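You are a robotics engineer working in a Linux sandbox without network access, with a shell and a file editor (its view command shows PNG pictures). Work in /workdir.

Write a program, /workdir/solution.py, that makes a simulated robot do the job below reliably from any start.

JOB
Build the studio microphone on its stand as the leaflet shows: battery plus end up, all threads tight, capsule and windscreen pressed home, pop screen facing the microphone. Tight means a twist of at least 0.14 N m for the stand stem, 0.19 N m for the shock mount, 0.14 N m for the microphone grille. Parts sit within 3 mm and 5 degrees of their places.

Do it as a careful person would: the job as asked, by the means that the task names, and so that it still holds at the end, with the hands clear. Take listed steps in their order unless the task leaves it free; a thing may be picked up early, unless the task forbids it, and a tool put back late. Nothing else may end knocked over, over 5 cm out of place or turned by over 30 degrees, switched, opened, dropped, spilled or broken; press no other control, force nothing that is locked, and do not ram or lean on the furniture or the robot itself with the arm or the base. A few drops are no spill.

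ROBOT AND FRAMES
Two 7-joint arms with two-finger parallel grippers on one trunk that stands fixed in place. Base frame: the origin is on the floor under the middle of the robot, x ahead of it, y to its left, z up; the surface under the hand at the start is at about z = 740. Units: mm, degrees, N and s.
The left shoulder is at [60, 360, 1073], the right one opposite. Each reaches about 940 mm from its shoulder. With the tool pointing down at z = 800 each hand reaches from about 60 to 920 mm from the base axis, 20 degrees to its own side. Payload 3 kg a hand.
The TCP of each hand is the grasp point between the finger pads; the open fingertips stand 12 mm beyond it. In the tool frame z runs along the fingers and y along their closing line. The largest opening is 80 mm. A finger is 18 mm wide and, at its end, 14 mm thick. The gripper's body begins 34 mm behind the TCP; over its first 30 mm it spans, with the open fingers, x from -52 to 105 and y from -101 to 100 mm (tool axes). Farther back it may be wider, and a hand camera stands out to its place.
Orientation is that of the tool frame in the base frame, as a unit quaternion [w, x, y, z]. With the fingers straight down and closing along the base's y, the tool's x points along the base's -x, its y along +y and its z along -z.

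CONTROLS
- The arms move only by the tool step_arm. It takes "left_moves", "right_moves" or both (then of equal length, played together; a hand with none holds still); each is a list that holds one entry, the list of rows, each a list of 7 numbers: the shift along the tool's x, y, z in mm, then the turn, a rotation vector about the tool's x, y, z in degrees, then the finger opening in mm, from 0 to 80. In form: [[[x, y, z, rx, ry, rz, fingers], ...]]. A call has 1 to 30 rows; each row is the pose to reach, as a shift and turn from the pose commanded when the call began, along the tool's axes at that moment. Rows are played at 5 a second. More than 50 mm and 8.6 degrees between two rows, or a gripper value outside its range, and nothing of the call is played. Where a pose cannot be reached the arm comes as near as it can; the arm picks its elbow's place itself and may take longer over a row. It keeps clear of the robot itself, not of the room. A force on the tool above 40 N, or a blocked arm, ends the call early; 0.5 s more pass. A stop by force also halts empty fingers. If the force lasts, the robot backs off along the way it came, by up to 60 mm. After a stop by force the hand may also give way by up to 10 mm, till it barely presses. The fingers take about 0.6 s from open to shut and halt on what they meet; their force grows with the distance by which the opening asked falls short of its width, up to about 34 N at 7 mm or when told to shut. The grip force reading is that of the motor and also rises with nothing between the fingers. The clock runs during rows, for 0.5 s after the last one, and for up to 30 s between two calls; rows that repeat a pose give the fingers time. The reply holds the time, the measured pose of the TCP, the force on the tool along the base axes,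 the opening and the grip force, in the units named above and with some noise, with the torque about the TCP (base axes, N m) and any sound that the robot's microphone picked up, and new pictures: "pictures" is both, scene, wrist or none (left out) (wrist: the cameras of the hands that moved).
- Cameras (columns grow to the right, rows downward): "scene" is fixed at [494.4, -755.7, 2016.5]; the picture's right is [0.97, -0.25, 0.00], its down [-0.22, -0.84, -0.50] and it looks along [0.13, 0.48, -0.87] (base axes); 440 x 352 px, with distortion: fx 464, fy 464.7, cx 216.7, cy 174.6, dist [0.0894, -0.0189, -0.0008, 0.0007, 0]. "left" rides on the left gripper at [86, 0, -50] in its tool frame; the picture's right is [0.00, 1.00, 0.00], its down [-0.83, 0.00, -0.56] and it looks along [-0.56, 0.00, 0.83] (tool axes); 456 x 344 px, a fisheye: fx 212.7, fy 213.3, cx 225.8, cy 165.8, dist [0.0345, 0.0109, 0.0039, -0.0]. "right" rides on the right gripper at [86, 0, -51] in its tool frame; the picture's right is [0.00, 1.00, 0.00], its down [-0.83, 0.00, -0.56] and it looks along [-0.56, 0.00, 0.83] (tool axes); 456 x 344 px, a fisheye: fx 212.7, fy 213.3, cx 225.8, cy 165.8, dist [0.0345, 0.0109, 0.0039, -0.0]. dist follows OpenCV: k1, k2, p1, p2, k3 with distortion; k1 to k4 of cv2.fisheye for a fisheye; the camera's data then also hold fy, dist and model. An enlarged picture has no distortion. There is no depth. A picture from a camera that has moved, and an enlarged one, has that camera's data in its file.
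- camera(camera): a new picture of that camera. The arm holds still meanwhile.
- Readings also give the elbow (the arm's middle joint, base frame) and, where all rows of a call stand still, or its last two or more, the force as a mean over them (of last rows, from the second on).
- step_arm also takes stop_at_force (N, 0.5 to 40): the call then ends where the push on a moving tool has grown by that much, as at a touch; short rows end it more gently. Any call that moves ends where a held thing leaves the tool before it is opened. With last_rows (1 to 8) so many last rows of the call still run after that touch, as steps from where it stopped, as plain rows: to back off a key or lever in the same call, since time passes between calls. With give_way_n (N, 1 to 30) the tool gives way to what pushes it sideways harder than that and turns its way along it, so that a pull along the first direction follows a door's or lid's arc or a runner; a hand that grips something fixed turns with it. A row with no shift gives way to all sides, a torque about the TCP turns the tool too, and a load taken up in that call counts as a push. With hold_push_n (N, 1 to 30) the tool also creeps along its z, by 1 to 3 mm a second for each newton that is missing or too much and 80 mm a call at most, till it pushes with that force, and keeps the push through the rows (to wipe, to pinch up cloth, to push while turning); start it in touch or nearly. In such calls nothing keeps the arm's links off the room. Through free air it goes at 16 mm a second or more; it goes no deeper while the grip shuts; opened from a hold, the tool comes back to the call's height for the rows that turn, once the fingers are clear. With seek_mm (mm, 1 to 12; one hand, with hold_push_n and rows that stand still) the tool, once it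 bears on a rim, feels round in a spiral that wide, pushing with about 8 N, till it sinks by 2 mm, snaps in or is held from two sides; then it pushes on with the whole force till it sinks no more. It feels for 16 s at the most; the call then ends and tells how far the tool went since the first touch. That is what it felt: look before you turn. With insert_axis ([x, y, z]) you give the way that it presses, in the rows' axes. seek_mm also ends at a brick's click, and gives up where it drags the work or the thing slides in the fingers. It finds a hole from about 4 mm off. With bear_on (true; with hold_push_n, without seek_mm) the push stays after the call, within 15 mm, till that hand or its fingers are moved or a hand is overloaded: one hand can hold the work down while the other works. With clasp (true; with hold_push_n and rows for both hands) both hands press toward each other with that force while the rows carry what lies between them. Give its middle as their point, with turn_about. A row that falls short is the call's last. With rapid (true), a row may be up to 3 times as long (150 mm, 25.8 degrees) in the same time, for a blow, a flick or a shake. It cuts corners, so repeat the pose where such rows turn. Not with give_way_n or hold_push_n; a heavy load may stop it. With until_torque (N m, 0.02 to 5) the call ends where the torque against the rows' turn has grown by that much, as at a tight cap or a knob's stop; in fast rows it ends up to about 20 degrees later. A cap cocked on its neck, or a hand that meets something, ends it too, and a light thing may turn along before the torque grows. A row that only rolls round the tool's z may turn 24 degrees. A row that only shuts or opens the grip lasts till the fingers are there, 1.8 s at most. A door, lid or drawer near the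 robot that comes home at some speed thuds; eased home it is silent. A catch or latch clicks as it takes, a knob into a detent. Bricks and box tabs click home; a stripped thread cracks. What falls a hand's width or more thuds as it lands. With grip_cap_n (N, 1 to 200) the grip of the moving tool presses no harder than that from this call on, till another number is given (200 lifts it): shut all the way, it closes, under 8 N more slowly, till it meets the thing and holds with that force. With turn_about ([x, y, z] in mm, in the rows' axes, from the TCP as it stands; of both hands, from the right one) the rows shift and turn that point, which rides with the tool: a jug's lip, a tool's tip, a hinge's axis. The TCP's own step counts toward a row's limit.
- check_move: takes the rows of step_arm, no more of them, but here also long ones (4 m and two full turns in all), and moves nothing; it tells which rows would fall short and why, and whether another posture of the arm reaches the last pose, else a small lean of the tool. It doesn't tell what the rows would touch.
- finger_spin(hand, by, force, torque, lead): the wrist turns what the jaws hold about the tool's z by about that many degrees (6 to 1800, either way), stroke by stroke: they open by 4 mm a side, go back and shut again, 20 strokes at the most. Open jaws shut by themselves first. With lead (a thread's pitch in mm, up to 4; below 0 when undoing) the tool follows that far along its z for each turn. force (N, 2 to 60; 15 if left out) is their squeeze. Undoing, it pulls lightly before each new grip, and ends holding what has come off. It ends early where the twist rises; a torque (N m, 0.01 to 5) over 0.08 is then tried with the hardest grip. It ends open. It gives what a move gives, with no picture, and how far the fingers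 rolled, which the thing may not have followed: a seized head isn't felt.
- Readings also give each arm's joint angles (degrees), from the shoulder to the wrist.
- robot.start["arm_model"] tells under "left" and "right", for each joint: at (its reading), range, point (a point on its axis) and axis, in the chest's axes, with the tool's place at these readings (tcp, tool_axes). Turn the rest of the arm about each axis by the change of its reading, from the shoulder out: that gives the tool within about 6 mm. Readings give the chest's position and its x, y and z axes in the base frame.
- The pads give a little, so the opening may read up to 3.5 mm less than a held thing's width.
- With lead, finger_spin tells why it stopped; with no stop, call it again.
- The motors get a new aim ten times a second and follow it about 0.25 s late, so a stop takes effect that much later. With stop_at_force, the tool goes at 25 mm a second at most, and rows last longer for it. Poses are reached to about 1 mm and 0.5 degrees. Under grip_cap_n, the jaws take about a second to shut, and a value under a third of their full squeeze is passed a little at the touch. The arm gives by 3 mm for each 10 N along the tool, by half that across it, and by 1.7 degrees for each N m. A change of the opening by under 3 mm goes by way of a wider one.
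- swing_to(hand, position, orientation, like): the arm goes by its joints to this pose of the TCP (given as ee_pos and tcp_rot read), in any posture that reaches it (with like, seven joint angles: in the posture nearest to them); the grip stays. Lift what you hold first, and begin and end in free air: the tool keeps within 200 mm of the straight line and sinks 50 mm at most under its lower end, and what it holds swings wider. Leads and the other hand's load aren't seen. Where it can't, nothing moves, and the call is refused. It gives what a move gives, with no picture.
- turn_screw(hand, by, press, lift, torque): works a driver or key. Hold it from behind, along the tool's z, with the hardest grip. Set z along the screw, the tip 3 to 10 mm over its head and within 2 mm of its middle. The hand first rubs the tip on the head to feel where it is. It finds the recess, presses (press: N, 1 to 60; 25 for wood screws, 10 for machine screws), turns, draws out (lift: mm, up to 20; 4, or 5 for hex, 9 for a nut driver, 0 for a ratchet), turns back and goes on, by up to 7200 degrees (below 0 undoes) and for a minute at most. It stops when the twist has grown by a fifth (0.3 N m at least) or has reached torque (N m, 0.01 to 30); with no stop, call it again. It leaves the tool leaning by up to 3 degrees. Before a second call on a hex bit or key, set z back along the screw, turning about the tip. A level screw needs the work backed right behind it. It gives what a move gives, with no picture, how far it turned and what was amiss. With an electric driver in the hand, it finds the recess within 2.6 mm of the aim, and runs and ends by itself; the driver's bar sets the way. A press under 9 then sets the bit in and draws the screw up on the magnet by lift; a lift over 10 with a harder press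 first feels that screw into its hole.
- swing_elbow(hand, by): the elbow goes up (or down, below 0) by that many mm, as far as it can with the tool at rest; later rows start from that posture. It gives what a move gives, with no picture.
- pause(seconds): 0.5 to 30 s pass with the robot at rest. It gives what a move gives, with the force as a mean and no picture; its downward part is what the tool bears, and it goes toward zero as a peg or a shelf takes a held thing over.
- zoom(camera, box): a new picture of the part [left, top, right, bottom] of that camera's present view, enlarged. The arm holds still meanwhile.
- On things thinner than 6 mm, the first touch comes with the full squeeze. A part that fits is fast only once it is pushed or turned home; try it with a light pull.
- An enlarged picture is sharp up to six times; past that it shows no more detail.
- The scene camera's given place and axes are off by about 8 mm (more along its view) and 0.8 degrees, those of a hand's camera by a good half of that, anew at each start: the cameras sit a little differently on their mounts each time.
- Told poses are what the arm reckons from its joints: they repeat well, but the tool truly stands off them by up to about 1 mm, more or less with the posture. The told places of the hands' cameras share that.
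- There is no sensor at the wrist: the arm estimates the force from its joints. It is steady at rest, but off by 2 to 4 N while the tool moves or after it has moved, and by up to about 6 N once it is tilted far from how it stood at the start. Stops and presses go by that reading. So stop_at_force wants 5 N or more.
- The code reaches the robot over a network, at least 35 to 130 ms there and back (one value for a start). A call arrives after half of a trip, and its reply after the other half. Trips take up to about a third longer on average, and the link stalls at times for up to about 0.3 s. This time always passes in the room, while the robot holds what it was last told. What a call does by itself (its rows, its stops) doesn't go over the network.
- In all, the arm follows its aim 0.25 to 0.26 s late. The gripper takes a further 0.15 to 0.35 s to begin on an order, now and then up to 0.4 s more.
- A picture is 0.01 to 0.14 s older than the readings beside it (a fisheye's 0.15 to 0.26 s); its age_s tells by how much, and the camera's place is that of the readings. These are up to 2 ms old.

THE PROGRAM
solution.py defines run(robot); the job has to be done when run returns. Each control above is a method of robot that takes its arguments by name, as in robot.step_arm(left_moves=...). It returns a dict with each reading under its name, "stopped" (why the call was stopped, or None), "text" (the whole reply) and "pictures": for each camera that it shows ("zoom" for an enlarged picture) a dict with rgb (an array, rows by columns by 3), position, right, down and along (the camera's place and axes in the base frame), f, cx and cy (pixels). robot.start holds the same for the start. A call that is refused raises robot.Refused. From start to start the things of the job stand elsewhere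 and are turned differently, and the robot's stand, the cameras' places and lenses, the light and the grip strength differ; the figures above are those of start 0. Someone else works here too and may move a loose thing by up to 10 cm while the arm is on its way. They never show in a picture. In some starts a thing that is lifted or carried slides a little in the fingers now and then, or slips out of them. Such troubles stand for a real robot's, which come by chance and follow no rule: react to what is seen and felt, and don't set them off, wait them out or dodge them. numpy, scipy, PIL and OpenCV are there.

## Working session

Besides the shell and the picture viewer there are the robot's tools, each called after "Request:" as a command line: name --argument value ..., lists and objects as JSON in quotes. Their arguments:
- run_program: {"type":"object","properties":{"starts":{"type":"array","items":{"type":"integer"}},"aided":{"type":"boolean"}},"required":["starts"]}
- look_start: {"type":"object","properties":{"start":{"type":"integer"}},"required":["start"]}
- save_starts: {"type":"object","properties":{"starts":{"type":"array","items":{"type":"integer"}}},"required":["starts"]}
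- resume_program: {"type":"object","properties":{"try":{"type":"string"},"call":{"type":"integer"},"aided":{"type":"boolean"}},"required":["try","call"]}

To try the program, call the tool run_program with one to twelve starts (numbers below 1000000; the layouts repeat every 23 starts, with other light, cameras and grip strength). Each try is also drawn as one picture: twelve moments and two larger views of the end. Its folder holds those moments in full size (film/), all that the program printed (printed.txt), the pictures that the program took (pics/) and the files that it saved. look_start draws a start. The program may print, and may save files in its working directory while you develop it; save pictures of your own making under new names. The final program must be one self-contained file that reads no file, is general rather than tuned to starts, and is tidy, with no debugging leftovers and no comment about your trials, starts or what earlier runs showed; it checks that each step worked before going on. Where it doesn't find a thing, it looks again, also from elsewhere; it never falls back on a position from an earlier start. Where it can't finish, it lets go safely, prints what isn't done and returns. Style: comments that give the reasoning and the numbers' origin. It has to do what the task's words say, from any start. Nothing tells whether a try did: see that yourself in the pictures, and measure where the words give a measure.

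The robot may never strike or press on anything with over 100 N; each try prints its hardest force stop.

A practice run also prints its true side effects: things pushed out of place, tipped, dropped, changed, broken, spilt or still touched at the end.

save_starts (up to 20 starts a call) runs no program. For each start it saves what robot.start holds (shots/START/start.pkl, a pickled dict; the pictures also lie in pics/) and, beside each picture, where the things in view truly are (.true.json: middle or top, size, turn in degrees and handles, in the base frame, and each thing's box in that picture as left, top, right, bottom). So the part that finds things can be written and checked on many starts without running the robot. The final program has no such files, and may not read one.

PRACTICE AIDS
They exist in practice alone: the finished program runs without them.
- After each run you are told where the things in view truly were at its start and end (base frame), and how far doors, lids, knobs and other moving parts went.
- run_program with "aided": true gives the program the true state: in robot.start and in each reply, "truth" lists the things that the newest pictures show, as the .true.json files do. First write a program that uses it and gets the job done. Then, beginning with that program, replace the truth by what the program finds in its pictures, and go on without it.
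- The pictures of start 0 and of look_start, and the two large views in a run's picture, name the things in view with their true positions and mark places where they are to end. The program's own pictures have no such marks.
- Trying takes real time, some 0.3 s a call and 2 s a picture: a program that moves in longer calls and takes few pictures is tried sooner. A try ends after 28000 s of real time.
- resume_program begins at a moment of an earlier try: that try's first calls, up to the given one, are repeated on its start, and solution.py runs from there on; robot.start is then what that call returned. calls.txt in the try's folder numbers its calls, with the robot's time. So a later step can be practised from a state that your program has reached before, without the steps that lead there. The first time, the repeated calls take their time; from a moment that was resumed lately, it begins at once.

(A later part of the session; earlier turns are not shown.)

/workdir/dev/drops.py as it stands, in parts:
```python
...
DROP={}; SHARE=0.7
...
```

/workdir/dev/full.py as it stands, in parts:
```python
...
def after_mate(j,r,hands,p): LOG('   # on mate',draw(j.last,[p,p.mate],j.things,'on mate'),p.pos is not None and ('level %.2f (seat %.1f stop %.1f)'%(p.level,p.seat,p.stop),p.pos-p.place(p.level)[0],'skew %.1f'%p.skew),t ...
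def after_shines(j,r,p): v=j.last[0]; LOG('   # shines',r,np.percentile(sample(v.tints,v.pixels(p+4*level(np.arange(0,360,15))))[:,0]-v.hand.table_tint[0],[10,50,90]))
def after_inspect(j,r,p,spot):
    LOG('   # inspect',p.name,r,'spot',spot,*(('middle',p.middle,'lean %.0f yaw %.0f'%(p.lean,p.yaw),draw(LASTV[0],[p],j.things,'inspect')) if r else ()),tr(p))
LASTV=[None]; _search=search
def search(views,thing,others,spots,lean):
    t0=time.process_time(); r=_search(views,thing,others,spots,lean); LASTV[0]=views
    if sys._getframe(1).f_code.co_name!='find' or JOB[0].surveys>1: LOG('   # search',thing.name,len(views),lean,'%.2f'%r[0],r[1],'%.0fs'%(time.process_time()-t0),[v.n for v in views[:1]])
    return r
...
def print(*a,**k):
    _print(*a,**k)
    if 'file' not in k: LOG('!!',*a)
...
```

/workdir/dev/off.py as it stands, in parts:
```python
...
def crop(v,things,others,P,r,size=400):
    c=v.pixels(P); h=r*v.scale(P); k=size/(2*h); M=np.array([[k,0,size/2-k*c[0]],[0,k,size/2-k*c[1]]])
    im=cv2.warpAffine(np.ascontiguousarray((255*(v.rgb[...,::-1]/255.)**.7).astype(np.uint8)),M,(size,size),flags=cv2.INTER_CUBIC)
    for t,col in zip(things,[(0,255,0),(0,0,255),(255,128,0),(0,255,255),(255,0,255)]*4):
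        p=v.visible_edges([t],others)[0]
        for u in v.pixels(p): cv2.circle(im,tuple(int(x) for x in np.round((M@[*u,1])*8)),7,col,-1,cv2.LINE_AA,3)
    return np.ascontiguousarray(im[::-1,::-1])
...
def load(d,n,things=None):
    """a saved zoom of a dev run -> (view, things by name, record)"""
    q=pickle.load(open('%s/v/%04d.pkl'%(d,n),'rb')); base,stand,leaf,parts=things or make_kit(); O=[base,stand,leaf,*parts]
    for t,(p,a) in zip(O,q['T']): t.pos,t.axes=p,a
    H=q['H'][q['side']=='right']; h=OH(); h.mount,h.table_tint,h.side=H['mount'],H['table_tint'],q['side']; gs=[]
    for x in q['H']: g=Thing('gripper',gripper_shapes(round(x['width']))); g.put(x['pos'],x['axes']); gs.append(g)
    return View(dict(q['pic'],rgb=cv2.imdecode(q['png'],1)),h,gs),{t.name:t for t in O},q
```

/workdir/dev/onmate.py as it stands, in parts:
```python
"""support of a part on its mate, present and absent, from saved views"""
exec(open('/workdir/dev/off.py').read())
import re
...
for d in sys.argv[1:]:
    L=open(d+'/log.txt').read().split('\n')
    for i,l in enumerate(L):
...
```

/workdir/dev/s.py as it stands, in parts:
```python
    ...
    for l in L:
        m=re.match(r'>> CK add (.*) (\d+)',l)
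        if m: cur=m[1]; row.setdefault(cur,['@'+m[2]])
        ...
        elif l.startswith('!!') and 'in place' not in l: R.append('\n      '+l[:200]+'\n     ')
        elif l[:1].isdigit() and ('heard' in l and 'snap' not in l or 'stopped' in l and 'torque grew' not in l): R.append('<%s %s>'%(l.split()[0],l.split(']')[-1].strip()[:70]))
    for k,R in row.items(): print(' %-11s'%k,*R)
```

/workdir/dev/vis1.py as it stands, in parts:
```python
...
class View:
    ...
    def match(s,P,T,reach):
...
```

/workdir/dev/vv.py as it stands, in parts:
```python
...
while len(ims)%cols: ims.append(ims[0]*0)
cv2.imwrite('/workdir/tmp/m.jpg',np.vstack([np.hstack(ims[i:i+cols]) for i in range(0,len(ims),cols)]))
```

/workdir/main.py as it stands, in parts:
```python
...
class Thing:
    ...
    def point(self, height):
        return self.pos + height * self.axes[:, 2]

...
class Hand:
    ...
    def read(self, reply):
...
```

```bash
cd /workdir; cat > dev/r.py <<'E'
"""r.py dir [part..] : recovery summary"""
import sys,re
L=open(sys.argv[1]+'/log.txt').read().split('\n'); cur=''; S=[]; n=''
for l in L:
    m=re.match(r'>> CK add (.*) (\d+)',l)
    if m: cur=m[1]
    if l[:1].isdigit(): n=l.split()[0]
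    if len(sys.argv)>2 and not any(a in cur for a in sys.argv[2:]): continue
    if l.startswith('   # search'): m=re.match(r'   # search (.*?) (\d) (\d+) (\S+) (\[.*?\]|None)',l); S.append('%s%s:%s'%('C' if m[2]=='8' else '',m[3],m[4])); continue
    if l.startswith(('>> DROP ','   # inspect','!!','   # shines','>> CK','>> pick','>> put_aside')) or (l[:1].isdigit() and 'stopped' in l and 'torque grew' not in l and 'changed by as much' not in l):
        if S: print('     ',*S); S=[]
        print(n,re.sub(r' cpu .*|\.\d+','',re.sub(r' +',' ',l) if not l.startswith('   # shines') else l.replace('.',',')) [:190])
E
python3 dev/r.py runs/037_start6; python3 dev/r.py runs/037_start8 | sed -n '/add shock/,$p'
```

```text
50 >> CK add stem 50
50 >> pick stem left cost 12 pick [612 251 770 -10. -0. ] place [739 -1 795. -39 -0. ] lift 0 tcp [ 0. 0. 30.] op 36
58 >> DROP stem from [612. 251 769] at [677. 124 821]
58 !! setback: the stem was let fall
      C0:0.46 C90:0.73 C180:0.64 0:0.31 90:0.90 180:0.21
87  # inspect stem True spot [679 163 750] middle [681 167 751] lean 90 yaw -13 fit_004 true [682, 167, 751] z739 yaw 76 tilt 90
91 >> pick stem left cost 27 pick [686 165 756 -13 -0] place [ 555 -162 755 -158 -0. ] lift 0 tcp [-5. 0. 30.] op 36
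      0:0.27 90:0.86 180:0.29
115  # inspect stem True spot [ 560. -160 751. ] middle [ 556 -152 750] lean 90 yaw -158 fit_007 true [557, -152, 751] z736 yaw -68 tilt 90
115 >> pick stem left cost 90 pick [ 551 -154 759 -158 -48] place [736 8 795. -69 42. ] lift 0 tcp [-9. 0. 30.] op 36
149 149 step_ r 368 [738, -1, 793] F [-1, 0, -0] T 0 w 21 [22, 62, 10, 63, -11, 56, -91] stopped in row 1 (right hand): the held thing left the tool; the commanded pose is now the measured one
194 !! in place: stem
195 >> CK add shock mount 195
195 >> pick shock mount left cost 18 pick [629 364 783 60. -0. ] place [737 -1 848 -38 -0. ] lift 0 tcp [ 0. 0. 44.] op 72
262 !! in place: shock mount
263 >> CK add body 263
263 >> pick body right cost 6 pick [609 -44 827 30. -0. ] place [739 -1 905 40 0. ] lift 0 tcp [ 0. 0. 88.] op 44
271 >> DROP body from [610 -45 769] at [653 -30 927]
271 !! setback: the body was let fall
      C0:0.88 C90:0.58 C180:0.71 0:0.85 90:0.26 180:0.59
301  # inspect body True spot [627 -38 797] middle [628 -39 797] lean 0 yaw -0 fit_021 true [628, -38, 797] z740 yaw -95 tilt 0
305 >> pick body left cost 6 pick [628 -39 827 -35. 0. ] place [739 -0 905 -39 -0. ] lift 0 tcp [ 0. 0. 88.] op 44
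329 !! in place: body
330 >> CK add name cube 330
330 >> pick name cube left cost 40 pick [623 154 769 3 -0. ] place [738 -0 903 0 -0. ] lift 24 tcp [ 0. 0. 30.] op 64
354 !! in place: name cube
355 >> CK add battery 355
355 >> pick battery right cost 37 pick [837 -93 789 -0. 10. ] place [739 -0 948. 40 10. ] lift 26 tcp [ 0. 0. 49.] op 28
367 >> DROP battery from [836 -95 769] at [819 -80. 922]
367 !! setback: the battery was let fall
      C0:0.22 C90:0.77 C180:0.70 0:0.17 90:0.71 180:0.34
396  # inspect battery True spot [ 802 -123 747] middle [ 805 -124 745] lean 88 yaw -155 fit_032 true [805, -124, 747] z740 yaw 116 tilt 90
403    # shines True [-1,22 -0,71 -0,54]
403 !! in place: battery
404 >> CK add ring 404
404 >> pick ring left cost 30 pick [752 226 753 65. -0. ] place [739 -2 928 -39 -0. ] lift 0 tcp [ 0. 0. 13] op 48
417 >> DROP ring from [752 225 769] at [741 41 968. ]
417 !! setback: the ring was let fall
      C0:0.84 C90:0.55 0:0.77 90:0.42
445  # inspect ring True spot [739 57 760] middle [740 58 760] lean 0 yaw -0 fit_035 true [741, 58, 760] z756 yaw -93 tilt 0
449 >> pick ring left cost 72 pick [740 63 769 -90. 26. ] place [736 2 928 -39 26. ] lift 0 tcp [-5. 0. 13] op 48
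474 !! in place: ring
475 >> CK add capsule 475
475 >> pick capsule left cost 12 pick [627 10 763 -15. 0. ] place [739 -2 948 -39 -0. ] lift 0 tcp [ 0. 0. 24.] op 37
486 >> DROP capsule from [627 12 769] at [627 12 909]
486 !! setback: the capsule was let fall
      C0:0.58 C90:0.85 C180:0.77 0:0.40 90:0.76 180:0.48
516  # inspect capsule True spot [595 7 751] middle [596 7 752] lean 89 yaw -170 fit_042 true [597, 8, 752] z736 yaw -81 tilt 90
520 >> pick capsule left cost 81 pick [ 588 6 757 -169 -47] place [737 2 948 -59 42. ] lift 0 tcp [-5. 0. 24.] op 37
543 !! in place: capsule
544 >> CK add grille 544
544 >> pick grille left cost 23 pick [734 293 780 70. -0. ] place [740 -3 968. -39 -0. ] lift 0 tcp [ 0. 0. 40.] op 56
553 >> DROP grille from [735 292 770] at [736 175 843]
553 !! setback: the grille was let fall
      C0:0.48 C90:0.86 C180:0.55 0:0.48 90:0.85 180:0.47
582  # inspect grille True spot [756 157 761] middle [756 158 760] lean 89 yaw -66 fit_049 true [757, 158, 761] z735 yaw -155 tilt 90
586 >> pick grille left cost 111 pick [753 162 769 -65 -24] place [734 7 948 -59 65. ] lift 0 tcp [-9. 0. 20.] op 56
689 !! in place: grille
690 >> CK add windscreen 690
690 >> pick windscreen left cost 20 pick [828 258 777 -45. 0. ] place [738 -2 976 -39 -0. ] lift 0 tcp [ 0. 0. 38.] op 71
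698 >> DROP windscreen from [826 258 769] at [ 769. 89 1019]
698 !! setback: the windscreen was let fall
      C0:0.99 C90:0.57 C180:0.59 0:0.89 90:0.34 180:0.37
728  # inspect windscreen True spot [781 110 766] middle [780 110 767] lean 0 yaw -0 fit_059 true [781, 111, 767] z740 yaw 98 tilt 0
732 >> pick windscreen left cost 23 pick [780 110 778 -60. 0. ] place [738 -1 976 -39 -0. ] lift 0 tcp [ 0. 0. 38.] op 71
756 !! in place: windscreen
757 >> CK add post 757
757 >> pick post right cost 65 pick [ 781 -238 867 30 18. ] place [738 -75 876. 90 18. ] lift 0 tcp [ 0. 0. 120.] op 24
781 !! in place: post
782 >> CK add pop screen 782
782 >> pick pop screen right cost 35 pick [ 787 -303 870 31 0. ] place [738 -75 979. 0 -0. ] lift 0 tcp [ 0. 0. 101.] op 22
804 !! in place: pop screen
137 >> CK add shock mount 137
137 >> pick shock mount left cost 18 pick [639 370. 784. 70. -0. ] place [739 1 848 -39 0. ] lift 0 tcp [ 0. 0. 44.] op 72
145 !! setback: the shock mount slipped out of the fingers
      C0:0.51 C43:0.82 C90:0.48 C180:0.54 0:0.29 43:0.79 90:0.35 180:0.34
174  # inspect shock mount True spot [660 356 764] middle [661 357 765] lean 43 yaw -27 fit_011 true [661, 356, 766] z720 yaw -92 tilt 43
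178 >> pick shock mount left cost 39 pick [672 351 779 -22 -42] place [740 0 848 -39 0. ] lift 0 tcp [ 0. 0. 44.] op 72
187 187 step_ l 431 [672, 350, 809] F [-3, -2, -0] T -0 w 0 [0, 59, 8, 64, -18, 98, -12] stopped in row 5 (left hand): the held thing left the tool; the commanded pose is now the measured one
187 !! setback: the shock mount slipped out of the fingers
      C0:0.81 C43:0.59 C90:0.56 C180:0.63 0:0.83 43:0.38 90:0.43 180:0.39
217  # inspect shock mount True spot [674 351 764] middle [674 351 765 ] lean 0 yaw 0 fit_014 true [674, 352, 765] z740 yaw -88 tilt 0
221 >> pick shock mount left cost 18 pick [674 351 784 70. -0. ] place [738 1 849 -39 0. ] lift 0 tcp [ 0. 0. 44.] op 72
283 !! in place: shock mount
284 >> CK add body 284
284 >> pick body left cost 6 pick [ 627 -180 827 -45. 0. ] place [739 1 905 -39 0. ] lift 0 tcp [ 0. 0. 88.] op 44
305 !! in place: body
306 >> CK add name cube 306
306 >> pick name cube left cost 41 pick [633 276 769 -33 -0. ] place [739 0 903 0 -0. ] lift 24 tcp [ 0. 0. 30.] op 64
315 >> DROP name cube from [635 278 770] at [677 168 800]
315 !! setback: the name cube was let fall
      C0:0.89 C90:0.56 0:0.95 90:0.51
344  # inspect name cube True spot [658 207 755] middle [659 208 754] lean 0 yaw 73 fit_027 true [659, 209, 755] z740 yaw 73 tilt 0
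348 >> pick name cube left cost 42 pick [659 208 769 -16 -0. ] place [740 0. 903 0 -0. ] lift 24 tcp [ 0. 0. 30.] op 64
372 !! in place: name cube
373 >> CK add battery 373
373 >> pick battery right cost 29 pick [ 562 -417 788 -45. 0. ] place [739 1 946. 40 -0. ] lift 24 tcp [ 0. 0. 49.] op 28
383 >> DROP battery from [ 562 -418 769] at [ 672 -155 822]
383 !! setback: the battery was let fall
      C0:0.53 C90:0.66 C180:0.60 0:0.25 90:0.78 180:0.16
414  # inspect battery True spot [ 651 -170 747] middle [ 652 -170 747] lean 90 yaw 87 fit_034 true [654, -171, 747] z739 yaw 177 tilt 90
421    # shines True [-1,02 -0,62 -0,35]
421 !! in place: battery
422 >> CK add ring 422
422 >> pick ring left cost 16 pick [687 167 753 -15. 0. ] place [738 0 928 -39 0. ] lift 0 tcp [ 0. 0. 13] op 48
447 !! in place: ring
448 >> CK add capsule 448
448 >> pick capsule left cost 11 pick [588 81 763 -35. 0. ] place [740 0 948 -39 0. ] lift 0 tcp [ 0. 0. 24.] op 37
472 !! in place: capsule
473 >> CK add grille 473
473 >> pick grille left cost 23 pick [811 278 780 70. -0. ] place [740 0 968. -39 0. ] lift 0 tcp [ 0. 0. 40.] op 56
483 >> DROP grille from [811 278 771] at [766 105. 941]
483 !! setback: the grille was let fall
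      C0:0.64 C90:0.90 C180:0.62 0:0.47 90:0.79 180:0.47
513  # inspect grille True spot [823 -83 759 ] middle [823 -85 760] lean 92 yaw -243 fit_045 true [825, -86, 761] z733 yaw 28 tilt 90
517 !! setback: no hand can take the grille where it is
      C0:0.59 C90:0.88 C180:0.57 0:0.48 90:0.79 180:0.50
546  # inspect grille True spot [824 -85 759 ] middle [822 -85 760] lean 92 yaw -243 fit_047 true [825, -86, 761] z733 yaw 28 tilt 90
550 !! setback: no hand can take the grille where it is
      C0:0.62 C90:0.60 C180:0.61 0:0.50 90:0.83 180:0.49
579  # inspect grille True spot [812 -80 765] middle [824 -84 760] lean 89 yaw -242 fit_049 true [825, -86, 761] z733 yaw 28 tilt 90
583 !! setback: no hand can take the grille where it is
583 !! SKIPPED grille
604 >> pick post right cost 48 pick [ 804 -313 867 10 0. ] place [736 -78 876. 90 -0. ] lift 0 tcp [ -5. 0. 120.] op 24
625 !! in place: post
626 >> CK add pop screen 626
626 >> pick pop screen right cost 35 pick [ 788 -375 871 9 0. ] place [737 -73 979. 0 -0. ] lift 0 tcp [ 0. 0. 101.] op 22
635 >> DROP pop screen from [ 788 -375 800] at [ 746 -127 1016]
635 !! setback: the pop screen was let fall
      C0:0.51 C93:0.90 0:0.29 93:0.86
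665  # inspect pop screen True spot [ 735 -193 747] middle [ 736 -195 747] lean 93 yaw -153 fit_056 true [738, -195, 747] z736 yaw 27 tilt 93
669 !! setback: no hand can take the pop screen where it is
      C0:0.55 C93:0.88 0:0.27 93:0.87
701  # inspect pop screen True spot [ 736 -194 746] middle [ 736 -195 746] lean 93 yaw -153 fit_058 true [738, -195, 747] z736 yaw 27 tilt 93
705 !! setback: no hand can take the pop screen where it is
      C0:0.58 C93:0.87 0:0.28 93:0.87
738  # inspect pop screen True spot [ 736 -194 746] middle [ 736 -196 746] lean 93 yaw -153 fit_060 true [738, -195, 747] z736 yaw 27 tilt 93
742 !! setback: no hand can take the pop screen where it is
742 !! SKIPPED pop screen
```

```bash
cd /workdir && python3 dev/r.py runs/037_start10 cube battery windscreen post pop| grep -v "^      C"; python3 dev/r.py runs/037_start12 cube battery ring grille wind post pop | grep -v "^      C"
```

```text
246 >> CK add name cube 246
246 >> pick name cube left cost 41 pick [830 220 769 -20 -0. ] place [739 98 903 0 0. ] lift 24 tcp [ 0. 0. 30.] op 64
257 257 step_ l 560 [830, 220, 799] F [1, 0, 0] T -0 w 0 [18, 67, -15, 54, 16, 61, -16] stopped in row 5 (left hand): the held thing left the tool; the commanded pose is now the measured one
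257 !! setback: the name cube slipped out of the fingers
286  # inspect name cube True spot [831 219 754] middle [831 219 754] lean 0 yaw 71 fit_023 true [831, 219, 755] z740 yaw -19 tilt 0
290 >> pick name cube left cost 41 pick [831 219 769 -19 0. ] place [740 100 903 0 0. ] lift 24 tcp [ 0. 0. 30.] op 64
301 >> DROP name cube from [831 218 769] at [831 217 918]
301 !! setback: the name cube was let fall
330  # inspect name cube True spot [831 220 754] middle [832 220 754 ] lean 0 yaw 71 fit_026 true [832, 220, 755] z740 yaw -19 tilt 0
334 >> pick name cube left cost 41 pick [832 220 769 -19 0. ] place [740 99 903 0 0. ] lift 24 tcp [ 0. 0. 30.] op 64
359 !! in place: name cube
360 >> CK add battery 360
360 >> pick battery right cost 43 pick [ 867 -218 788 30. 10. ] place [739 100 948. 40 10. ] lift 26 tcp [ 0. 0. 49.] op 28
372 >> DROP battery from [ 867 -219 769] at [766 33 982]
372 !! setback: the battery was let fall
401  # inspect battery True spot [812 3 747] middle [822 13 752] lean 69 yaw -174 fit_033 true [822, 14, 755] z737 yaw 82 tilt 111
408    # shines False [-2,19 -1,69 -0,82]
408 !! setback: no hand can take the battery where it is
438  # inspect battery True spot [814 3 747] middle [820 12 753] lean 70 yaw -173 fit_035 true [822, 14, 755] z737 yaw 82 tilt 111
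445    # shines False [-2,25 -1,68 -0,73]
445 !! setback: no hand can take the battery where it is
474  # inspect battery False spot [809 96 765] true [822, 14, 755] z737 yaw 82 tilt 111
      0:0.23 90:0.54 180:0.24 75:0.59 105:0.34 60:0.56 120:0.00 15:0.20 30:0.38 45:0.44 135:0.44 150:0.41 165:0.37
481  # inspect battery True spot [795 11 763] middle [821 13 752] lean 69 yaw -174 fit_037 true [822, 14, 755] z737 yaw 82 tilt 111
488    # shines False [-2,14 -1,66 -0,73]
488 !! setback: no hand can take the battery where it is
488 !! SKIPPED battery
511 >> pick ring left cost 20 pick [590 241 753 -10. 0. ] place [738 99 928 -39 0. ] lift 0 tcp [ 0. 0. 13] op 48
519 >> DROP ring from [590 241 769] at [632 201. 822]
519 !! setback: the ring was let fall
548  # inspect ring True spot [588 242 744] middle [588 242 744] lean 0 yaw -0 fit_040 true [589, 242, 744] z740 yaw -85 tilt 0
552 >> pick ring left cost 17 pick [588 242 753 -15. -0. ] place [740 100 928 -39 0. ] lift 0 tcp [ 0. 0. 13] op 48
576 !! in place: ring
776 >> CK add windscreen 776
776 >> pick windscreen left cost 11 pick [609 70 776 -25. 0. ] place [739 100 976 -39 0. ] lift 0 tcp [ 0. 0. 38.] op 71
789 >> DROP windscreen from [608 71 769] at [617 73 913]
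789 !! setback: the windscreen was let fall
817  # inspect windscreen True spot [620 102 766] middle [620 103 766] lean 0 yaw -0 fit_064 true [620, 102, 767] z740 yaw -107 tilt 0
821 >> pick windscreen left cost 15 pick [620 103 777 -25. 0. ] place [740 99 976 -39 0. ] lift 0 tcp [ 0. 0. 38.] op 71
828 !! setback: the windscreen is not where it was
858  # inspect windscreen True spot [606 164 766] middle [606 165 767] lean 0 yaw -0 fit_067 true [606, 164, 767] z740 yaw -108 tilt 0
862 >> pick windscreen left cost 19 pick [606 165 778 -50. 0. ] place [740 99 976 -39 0. ] lift 0 tcp [ 0. 0. 38.] op 71
887 !! in place: windscreen
888 >> CK add post 888
888 >> pick post right cost 64 pick [ 740 -197 867 -0 18. ] place [739 25 876. 90 18. ] lift 0 tcp [ 0. 0. 120.] op 24
898 >> DROP post from [ 741 -198 777] at [ 742 -113. 913]
898 !! setback: the post was let fall
927  # inspect post True spot [744 -65 744] middle [744 -68 743] lean 90 yaw -13 fit_074 true [745, -66, 745] z740 yaw -13 tilt 90
931 >> pick post right cost 36 pick [793 -79 755 -13 -0] place [533 41 756 146 0. ] lift 0 tcp [-11 0. 120. ] op 24
      0:0.22 90:0.94
955  # inspect post True spot [575. 13 744] middle [576 15. 743] lean 90 yaw -214 fit_077 true [576, 13, 745] z740 yaw -15 tilt 90
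955 >> pick post left cost 17 pick [534 42 755 -33 -0] place [533 41 756 -33 -0. ] lift 0 tcp [ 11 0. 120. ] op 24
      0:0.19 90:0.93
975  # inspect post True spot [575. 13 744] middle [574 14 744] lean 90 yaw -34 fit_079 true [574, 14, 745] z740 yaw -15 tilt 90
975 >> pick post right cost 33 pick [616 -13 753 -33 -0] place [533 41 753 146 0. ] lift 0 tcp [ -9. 0. 120.] op 24
      0:0.25 90:0.92
1000  # inspect post True spot [575. 13 744] middle [576 14 743] lean 90 yaw -214 fit_081 true [576, 13, 745] z740 yaw -15 tilt 90
1000 >> pick post left cost 17 pick [534 42 755 -33 -0] place [533 41 756 -33 -0. ] lift 0 tcp [ 11 0. 120. ] op 24
      0:0.18 90:0.93
1020  # inspect post True spot [575. 13 744] middle [574 14 743] lean 90 yaw -214 fit_083 true [575, 14, 745] z740 yaw -15 tilt 90
1020 >> pick post left cost 17 pick [532 42 754 -33 -0] place [533 41 756 -33 -0. ] lift 0 tcp [ 11 0. 120. ] op 24
      0:0.19 90:0.93
1040  # inspect post True spot [575. 13 744] middle [573 14 743] lean 90 yaw -214 fit_085 true [574, 14, 745] z740 yaw -15 tilt 90
1040 !! setback: no hand can take the post where it is
1069  # inspect post True spot [575 14 743] middle [575 15 743] lean 90 yaw -214 fit_086 true [574, 14, 745] z740 yaw -15 tilt 90
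1073 >> pick post left cost 15 pick [533 43 753 -33 -0] place [533 41 753 -33 0. ] lift 0 tcp [ 9. 0. 120.] op 24
      0:0.19 90:0.91
1094  # inspect post True spot [575. 13 744] middle [574 14 744] lean 90 yaw -214 fit_089 true [575, 14, 745] z740 yaw -15 tilt 90
1094 >> pick post right cost 102 pick [532 42 756 146 -47] place [741 13 876. 90 42. ] lift 0 tcp [-11 0. 120. ] op 24
1117 !! in place: post
1118 >> CK add pop screen 1118
1118 >> pick pop screen right cost 49 pick [ 709 -255 870 0 -0. ] place [739 23. 979. 0 0. ] lift 0 tcp [ 0. 0. 101.] op 22
1127 >> DROP pop screen from [ 710 -256 799] at [ 733 -32 1016]
1127 !! setback: the pop screen was let fall
1156  # inspect pop screen True spot [ 730 -119 756 ] middle [723 -95 762] lean 74 yaw -68 fit_095 true [728, -93, 763] z737 yaw -68 tilt 75
1160 >> pick pop screen right cost 89 pick [707 -55 754 -67 -8] place [741 19 887. 90 65. ] lift 0 tcp [-5. 0. 9.] op 31
1168 !! setback: the right hand met something
1199  # inspect pop screen True spot [734 -90 749] middle [733 -90 761] lean 73 yaw -86 fit_098 true [732, -90, 762] z737 yaw -68 tilt 75
1203 >> pick pop screen right cost 193 pick [730 -56 763 93 7] place [740 12 899. -89 -65. ] lift 0 tcp [11 0. 21. ] op 31
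1215 !! setback: row 1 steps farther than a row can; nothing moved
1215 >> put_aside right
      0:0.21 93:0.88
1227  # inspect pop screen True spot [575. -14 748] middle [574 -15 746] lean 93 yaw -217 fit_101 true [575, -14, 747] z736 yaw -36 tilt 93
1255  # inspect pop screen True spot [573 -15 748] middle [574 -16 746] lean 93 yaw -216 fit_102 true [575, -14, 747] z736 yaw -36 tilt 93
1259 >> pick pop screen right cost 97 pick [609 -42 757 143 -45] place [741 15 887. 90 48. ] lift 0 tcp [-9. 0. 9.] op 31
1283 !! in place: pop screen
264 >> CK add name cube 264
264 >> pick name cube left cost 53 pick [641 87 769 -15 -0. ] place [786 51 903 0 0. ] lift 24 tcp [-5. 0. 30.] op 64
275 >> DROP name cube from [645 83 769 ] at [697 72 933]
275 !! setback: the name cube was let fall
305  # inspect name cube True spot [685 74 754] middle [684 73 754] lean 0 yaw 79 fit_023 true [685, 75, 755] z740 yaw 79 tilt 0
309 >> pick name cube left cost 57 pick [684 73 769 -10 0. ] place [790 49 903 0 0. ] lift 24 tcp [ 0. 0. 30.] op 64
334 !! in place: name cube
335 >> CK add battery 335
335 >> pick battery right cost 42 pick [ 772 -101 788 35. 18. ] place [790 50 948. 40 18. ] lift 26 tcp [ 0. 0. 49.] op 28
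347 >> DROP battery from [ 772 -103 769] at [782 -26 960]
347 !! setback: the battery was let fall
377  # inspect battery True spot [780 -43 781] middle [780 -41 781] lean 0 yaw -0 fit_030 true [781, -42, 781] z756 yaw 172 tilt 0
385    # shines True [-0,79 -0,56 -0,34]
385 !! in place: battery
386 >> CK add ring 386
386 >> pick ring left cost 26 pick [653 320 753 -5. 0. ] place [789 50 928 -39 0. ] lift 0 tcp [ 0. 0. 13] op 48
396 >> DROP ring from [654 320 769 ] at [752 124. 965]
396 !! setback: the ring was let fall
426  # inspect ring True spot [793 127 744] middle [793 126 744] lean 0 yaw -0 fit_033 true [794, 128, 744] z740 yaw -165 tilt 180
430 !! setback: no hand can take the ring where it is
456 !! setback: no hand can take the ring where it is
481 !! setback: no hand can take the ring where it is
481 !! SKIPPED ring
503 >> pick capsule left cost 19 pick [677 -70 763 -35. 0. ] place [789 51 948 -39 0. ] lift 0 tcp [ 0. 0. 24.] op 37
526 !! in place: capsule
527 >> CK add grille 527
527 >> pick grille left cost 33 pick [742 365 780 70. 10. ] place [789 49 968. -39 10. ] lift 0 tcp [ 0. 0. 40.] op 56
536 >> DROP grille from [743 367 770] at [757 268 810]
536 !! setback: the grille was let fall
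565  # inspect grille True spot [733 276 760] middle [733 277 759] lean 90 yaw -121 fit_042 true [733, 277, 761] z732 yaw -31 tilt 90
569 >> pick grille left cost 95 pick [ 736 281 759 -121 -24] place [789 49 948. -54 65. ] lift 0 tcp [ 0. 0. 20.] op 56
651 !! in place: grille
652 >> CK add windscreen 652
652 >> pick windscreen left cost 21 pick [718 168 777 -15. 10. ] place [789 49 976 -39 10. ] lift 0 tcp [ 0. 0. 38.] op 71
665 >> DROP windscreen from [717 168 769] at [728 150 909]
665 !! setback: the windscreen was let fall
693  # inspect windscreen True spot [720 163 767] middle [720 164 766] lean 0 yaw -0 fit_052 true [720, 164, 767] z740 yaw 0 tilt 0
697 >> pick windscreen left cost 33 pick [720 164 777 -0. 10. ] place [790 50 976 -39 10. ] lift 0 tcp [ 0. 0. 38.] op 71
721 !! in place: windscreen
722 >> CK add post 722
722 >> pick post right cost 62 pick [ 742 -230 867 10 18. ] place [791 -26 876. 90 18. ] lift 0 tcp [ 0. 0. 120.] op 24
734 >> DROP post from [ 741 -230 778] at [ 762 -145 912]
734 !! setback: the post was let fall
763  # inspect post True spot [ 742 -206 754] middle [ 743 -207 753] lean 90 yaw -183 fit_059 true [742, -208, 754] z749 yaw -93 tilt 90
767 >> pick post right cost 144 pick [ 679 -203 765 176 -47] place [790 -37 890. 90 42. ] lift 0 tcp [-11 0. 134. ] op 24
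790 !! in place: post
791 >> CK add pop screen 791
791 >> pick pop screen right cost 51 pick [ 722 -292 870 10 10. ] place [791 -24 979. 0 10. ] lift 0 tcp [ 0. 0. 101.] op 22
801 >> DROP pop screen from [ 722 -293 799] at [ 750 -186 910]
801 !! setback: the pop screen was let fall
831  # inspect pop screen False spot [991 328 792] true [757, -308, 766] z725 yaw 140 tilt 80
      0:0.29 93:0.37 75:0.33 105:0.37 60:0.28 120:0.36 15:0.29 30:0.29 45:0.29 135:0.46 150:0.31 165:0.28
840  # inspect pop screen True spot [ 740 -296 756] middle [ 741 -314 780] lean 133 yaw -39 fit_066 true [757, -308, 766] z725 yaw 140 tilt 80
844 >> pick pop screen right cost 76 pick [ 718 -296 813 141 42] place [659 73 754 -25 3. ] lift 0 tcp [5. 0. 9.] op 31
850 !! setback: the right hand falls short of its goal
879  # inspect pop screen False spot [812. -29 808 ] true [757, -308, 766] z725 yaw 140 tilt 80
      0:0.26 93:0.37 75:0.35 105:0.34 60:0.28 120:0.36 15:0.30 30:0.30 45:0.32 135:0.61 150:0.32 165:0.28
886  # inspect pop screen True spot [ 737 -301 756] middle [ 740 -309 777] lean 132 yaw -40 fit_068 true [757, -308, 766] z725 yaw 140 tilt 80
890 >> pick pop screen right cost 58 pick [ 720 -292 813 140 16] place [624 -64 758 -36 -22. ] lift 0 tcp [9. 0. 9.] op 31
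898 !! setback: the fingers shut to 0 mm, not 16
928  # inspect pop screen False spot [804 -24 808] true [757, -308, 766] z725 yaw 140 tilt 80
      0:0.26 93:0.35 75:0.33 105:0.40 60:0.29 120:0.35 15:0.30 30:0.31 45:0.33 135:0.63 150:0.33 165:0.32
935  # inspect pop screen True spot [ 741 -297 755] middle [ 740 -310 777] lean 132 yaw -40 fit_071 true [757, -308, 766] z725 yaw 140 tilt 80
939 >> pick pop screen right cost 58 pick [ 720 -293 813 140 16] place [624 -64 758 -36 -22. ] lift 0 tcp [9. 0. 9.] op 31
946 !! setback: the fingers shut to 0 mm, not 16
946 !! SKIPPED pop screen
```

```bash
cd /workdir && cat > /tmp/t.py <<'E'
exec(open('/workdir/dev/off.py').read())
import re
ims=[]
for d in sorted(glob.glob('/workdir/runs/03[2367]_*')):
    try: L=open(d+'/log.txt').read().split('\n')
    except: continue
    n=None
    for l in L:
        if ' zoom ' in l and l[0].isdigit(): n=int(l.split()[0])
        if l.startswith('   # shines'):
            v,N,q=load(d,n); b=N['body']; P=b.point(106); t=q['truth'].get('battery'); 
            im=crop(v,[],[],P,17,200); im=np.ascontiguousarray(cv2.resize(im,(200,200)))
            cv2.putText(im,d[-11:]+' '+str(t and t['centre'][2]),(2,12),0,.4,(0,255,255)); ims.append(im); print(d,n,t and t['centre'],l)
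while len(ims)%6: ims.append(ims[0]*0)
cv2.imwrite('/workdir/tmp/m.jpg',np.vstack([np.hstack(ims[i:i+6]) for i in range(0,len(ims),6)]))
E
python3 /tmp/t.py
```

```text
/workdir/runs/033_start0 251 [740.0, -100.0, 898.0]    # shines True [-0.98 -0.63 -0.06]
/workdir/runs/033_start1 276 [740.0, 49.0, 898.0]    # shines True [-1.22 -0.4   0.52]
/workdir/runs/033_start3 274 [789.0, 100.0, 898.0]    # shines True [0.37 0.4  0.41]
/workdir/runs/033_start7 254 [741.0, 100.0, 898.0]    # shines True [-1.09 -0.97  0.37]
/workdir/runs/036_start11 268 [790.0, 51.0, 898.0]    # shines True [0.35 0.44 0.44]
/workdir/runs/036_start14 336 [789.0, 51.0, 898.0]    # shines True [0.55 0.56 0.56]
/workdir/runs/036_start17 287 [739.0, 50.0, 898.0]    # shines True [-1.03 -0.15  0.4 ]
/workdir/runs/036_start20 355 [741.0, 99.0, 898.0]    # shines True [-1.1  -0.83 -0.08]
/workdir/runs/036_start3 269 [790.0, 99.0, 898.0]    # shines True [0.34 0.41 0.41]
/workdir/runs/036_start4 255 [740.0, 100.0, 898.0]    # shines True [-0.86  0.45  0.45]
/workdir/runs/036_start9 251 [738.0, 50.0, 898.0]    # shines True [-0.8   0.36  0.53]
/workdir/runs/037_start10 408 [822.0, 14.0, 755.0]    # shines False [-2.19 -1.69 -0.82]
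/workdir/runs/037_start10 445 [822.0, 14.0, 755.0]    # shines False [-2.25 -1.68 -0.73]
/workdir/runs/037_start10 488 [822.0, 14.0, 755.0]    # shines False [-2.14 -1.66 -0.73]
/workdir/runs/037_start12 385 [781.0, -42.0, 781.0]    # shines True [-0.79 -0.56 -0.34]
/workdir/runs/037_start6 403 [805.0, -124.0, 747.0]    # shines True [-1.22 -0.71 -0.54]
/workdir/runs/037_start8 421 [654.0, -171.0, 747.0]    # shines True [-1.02 -0.62 -0.35]
```

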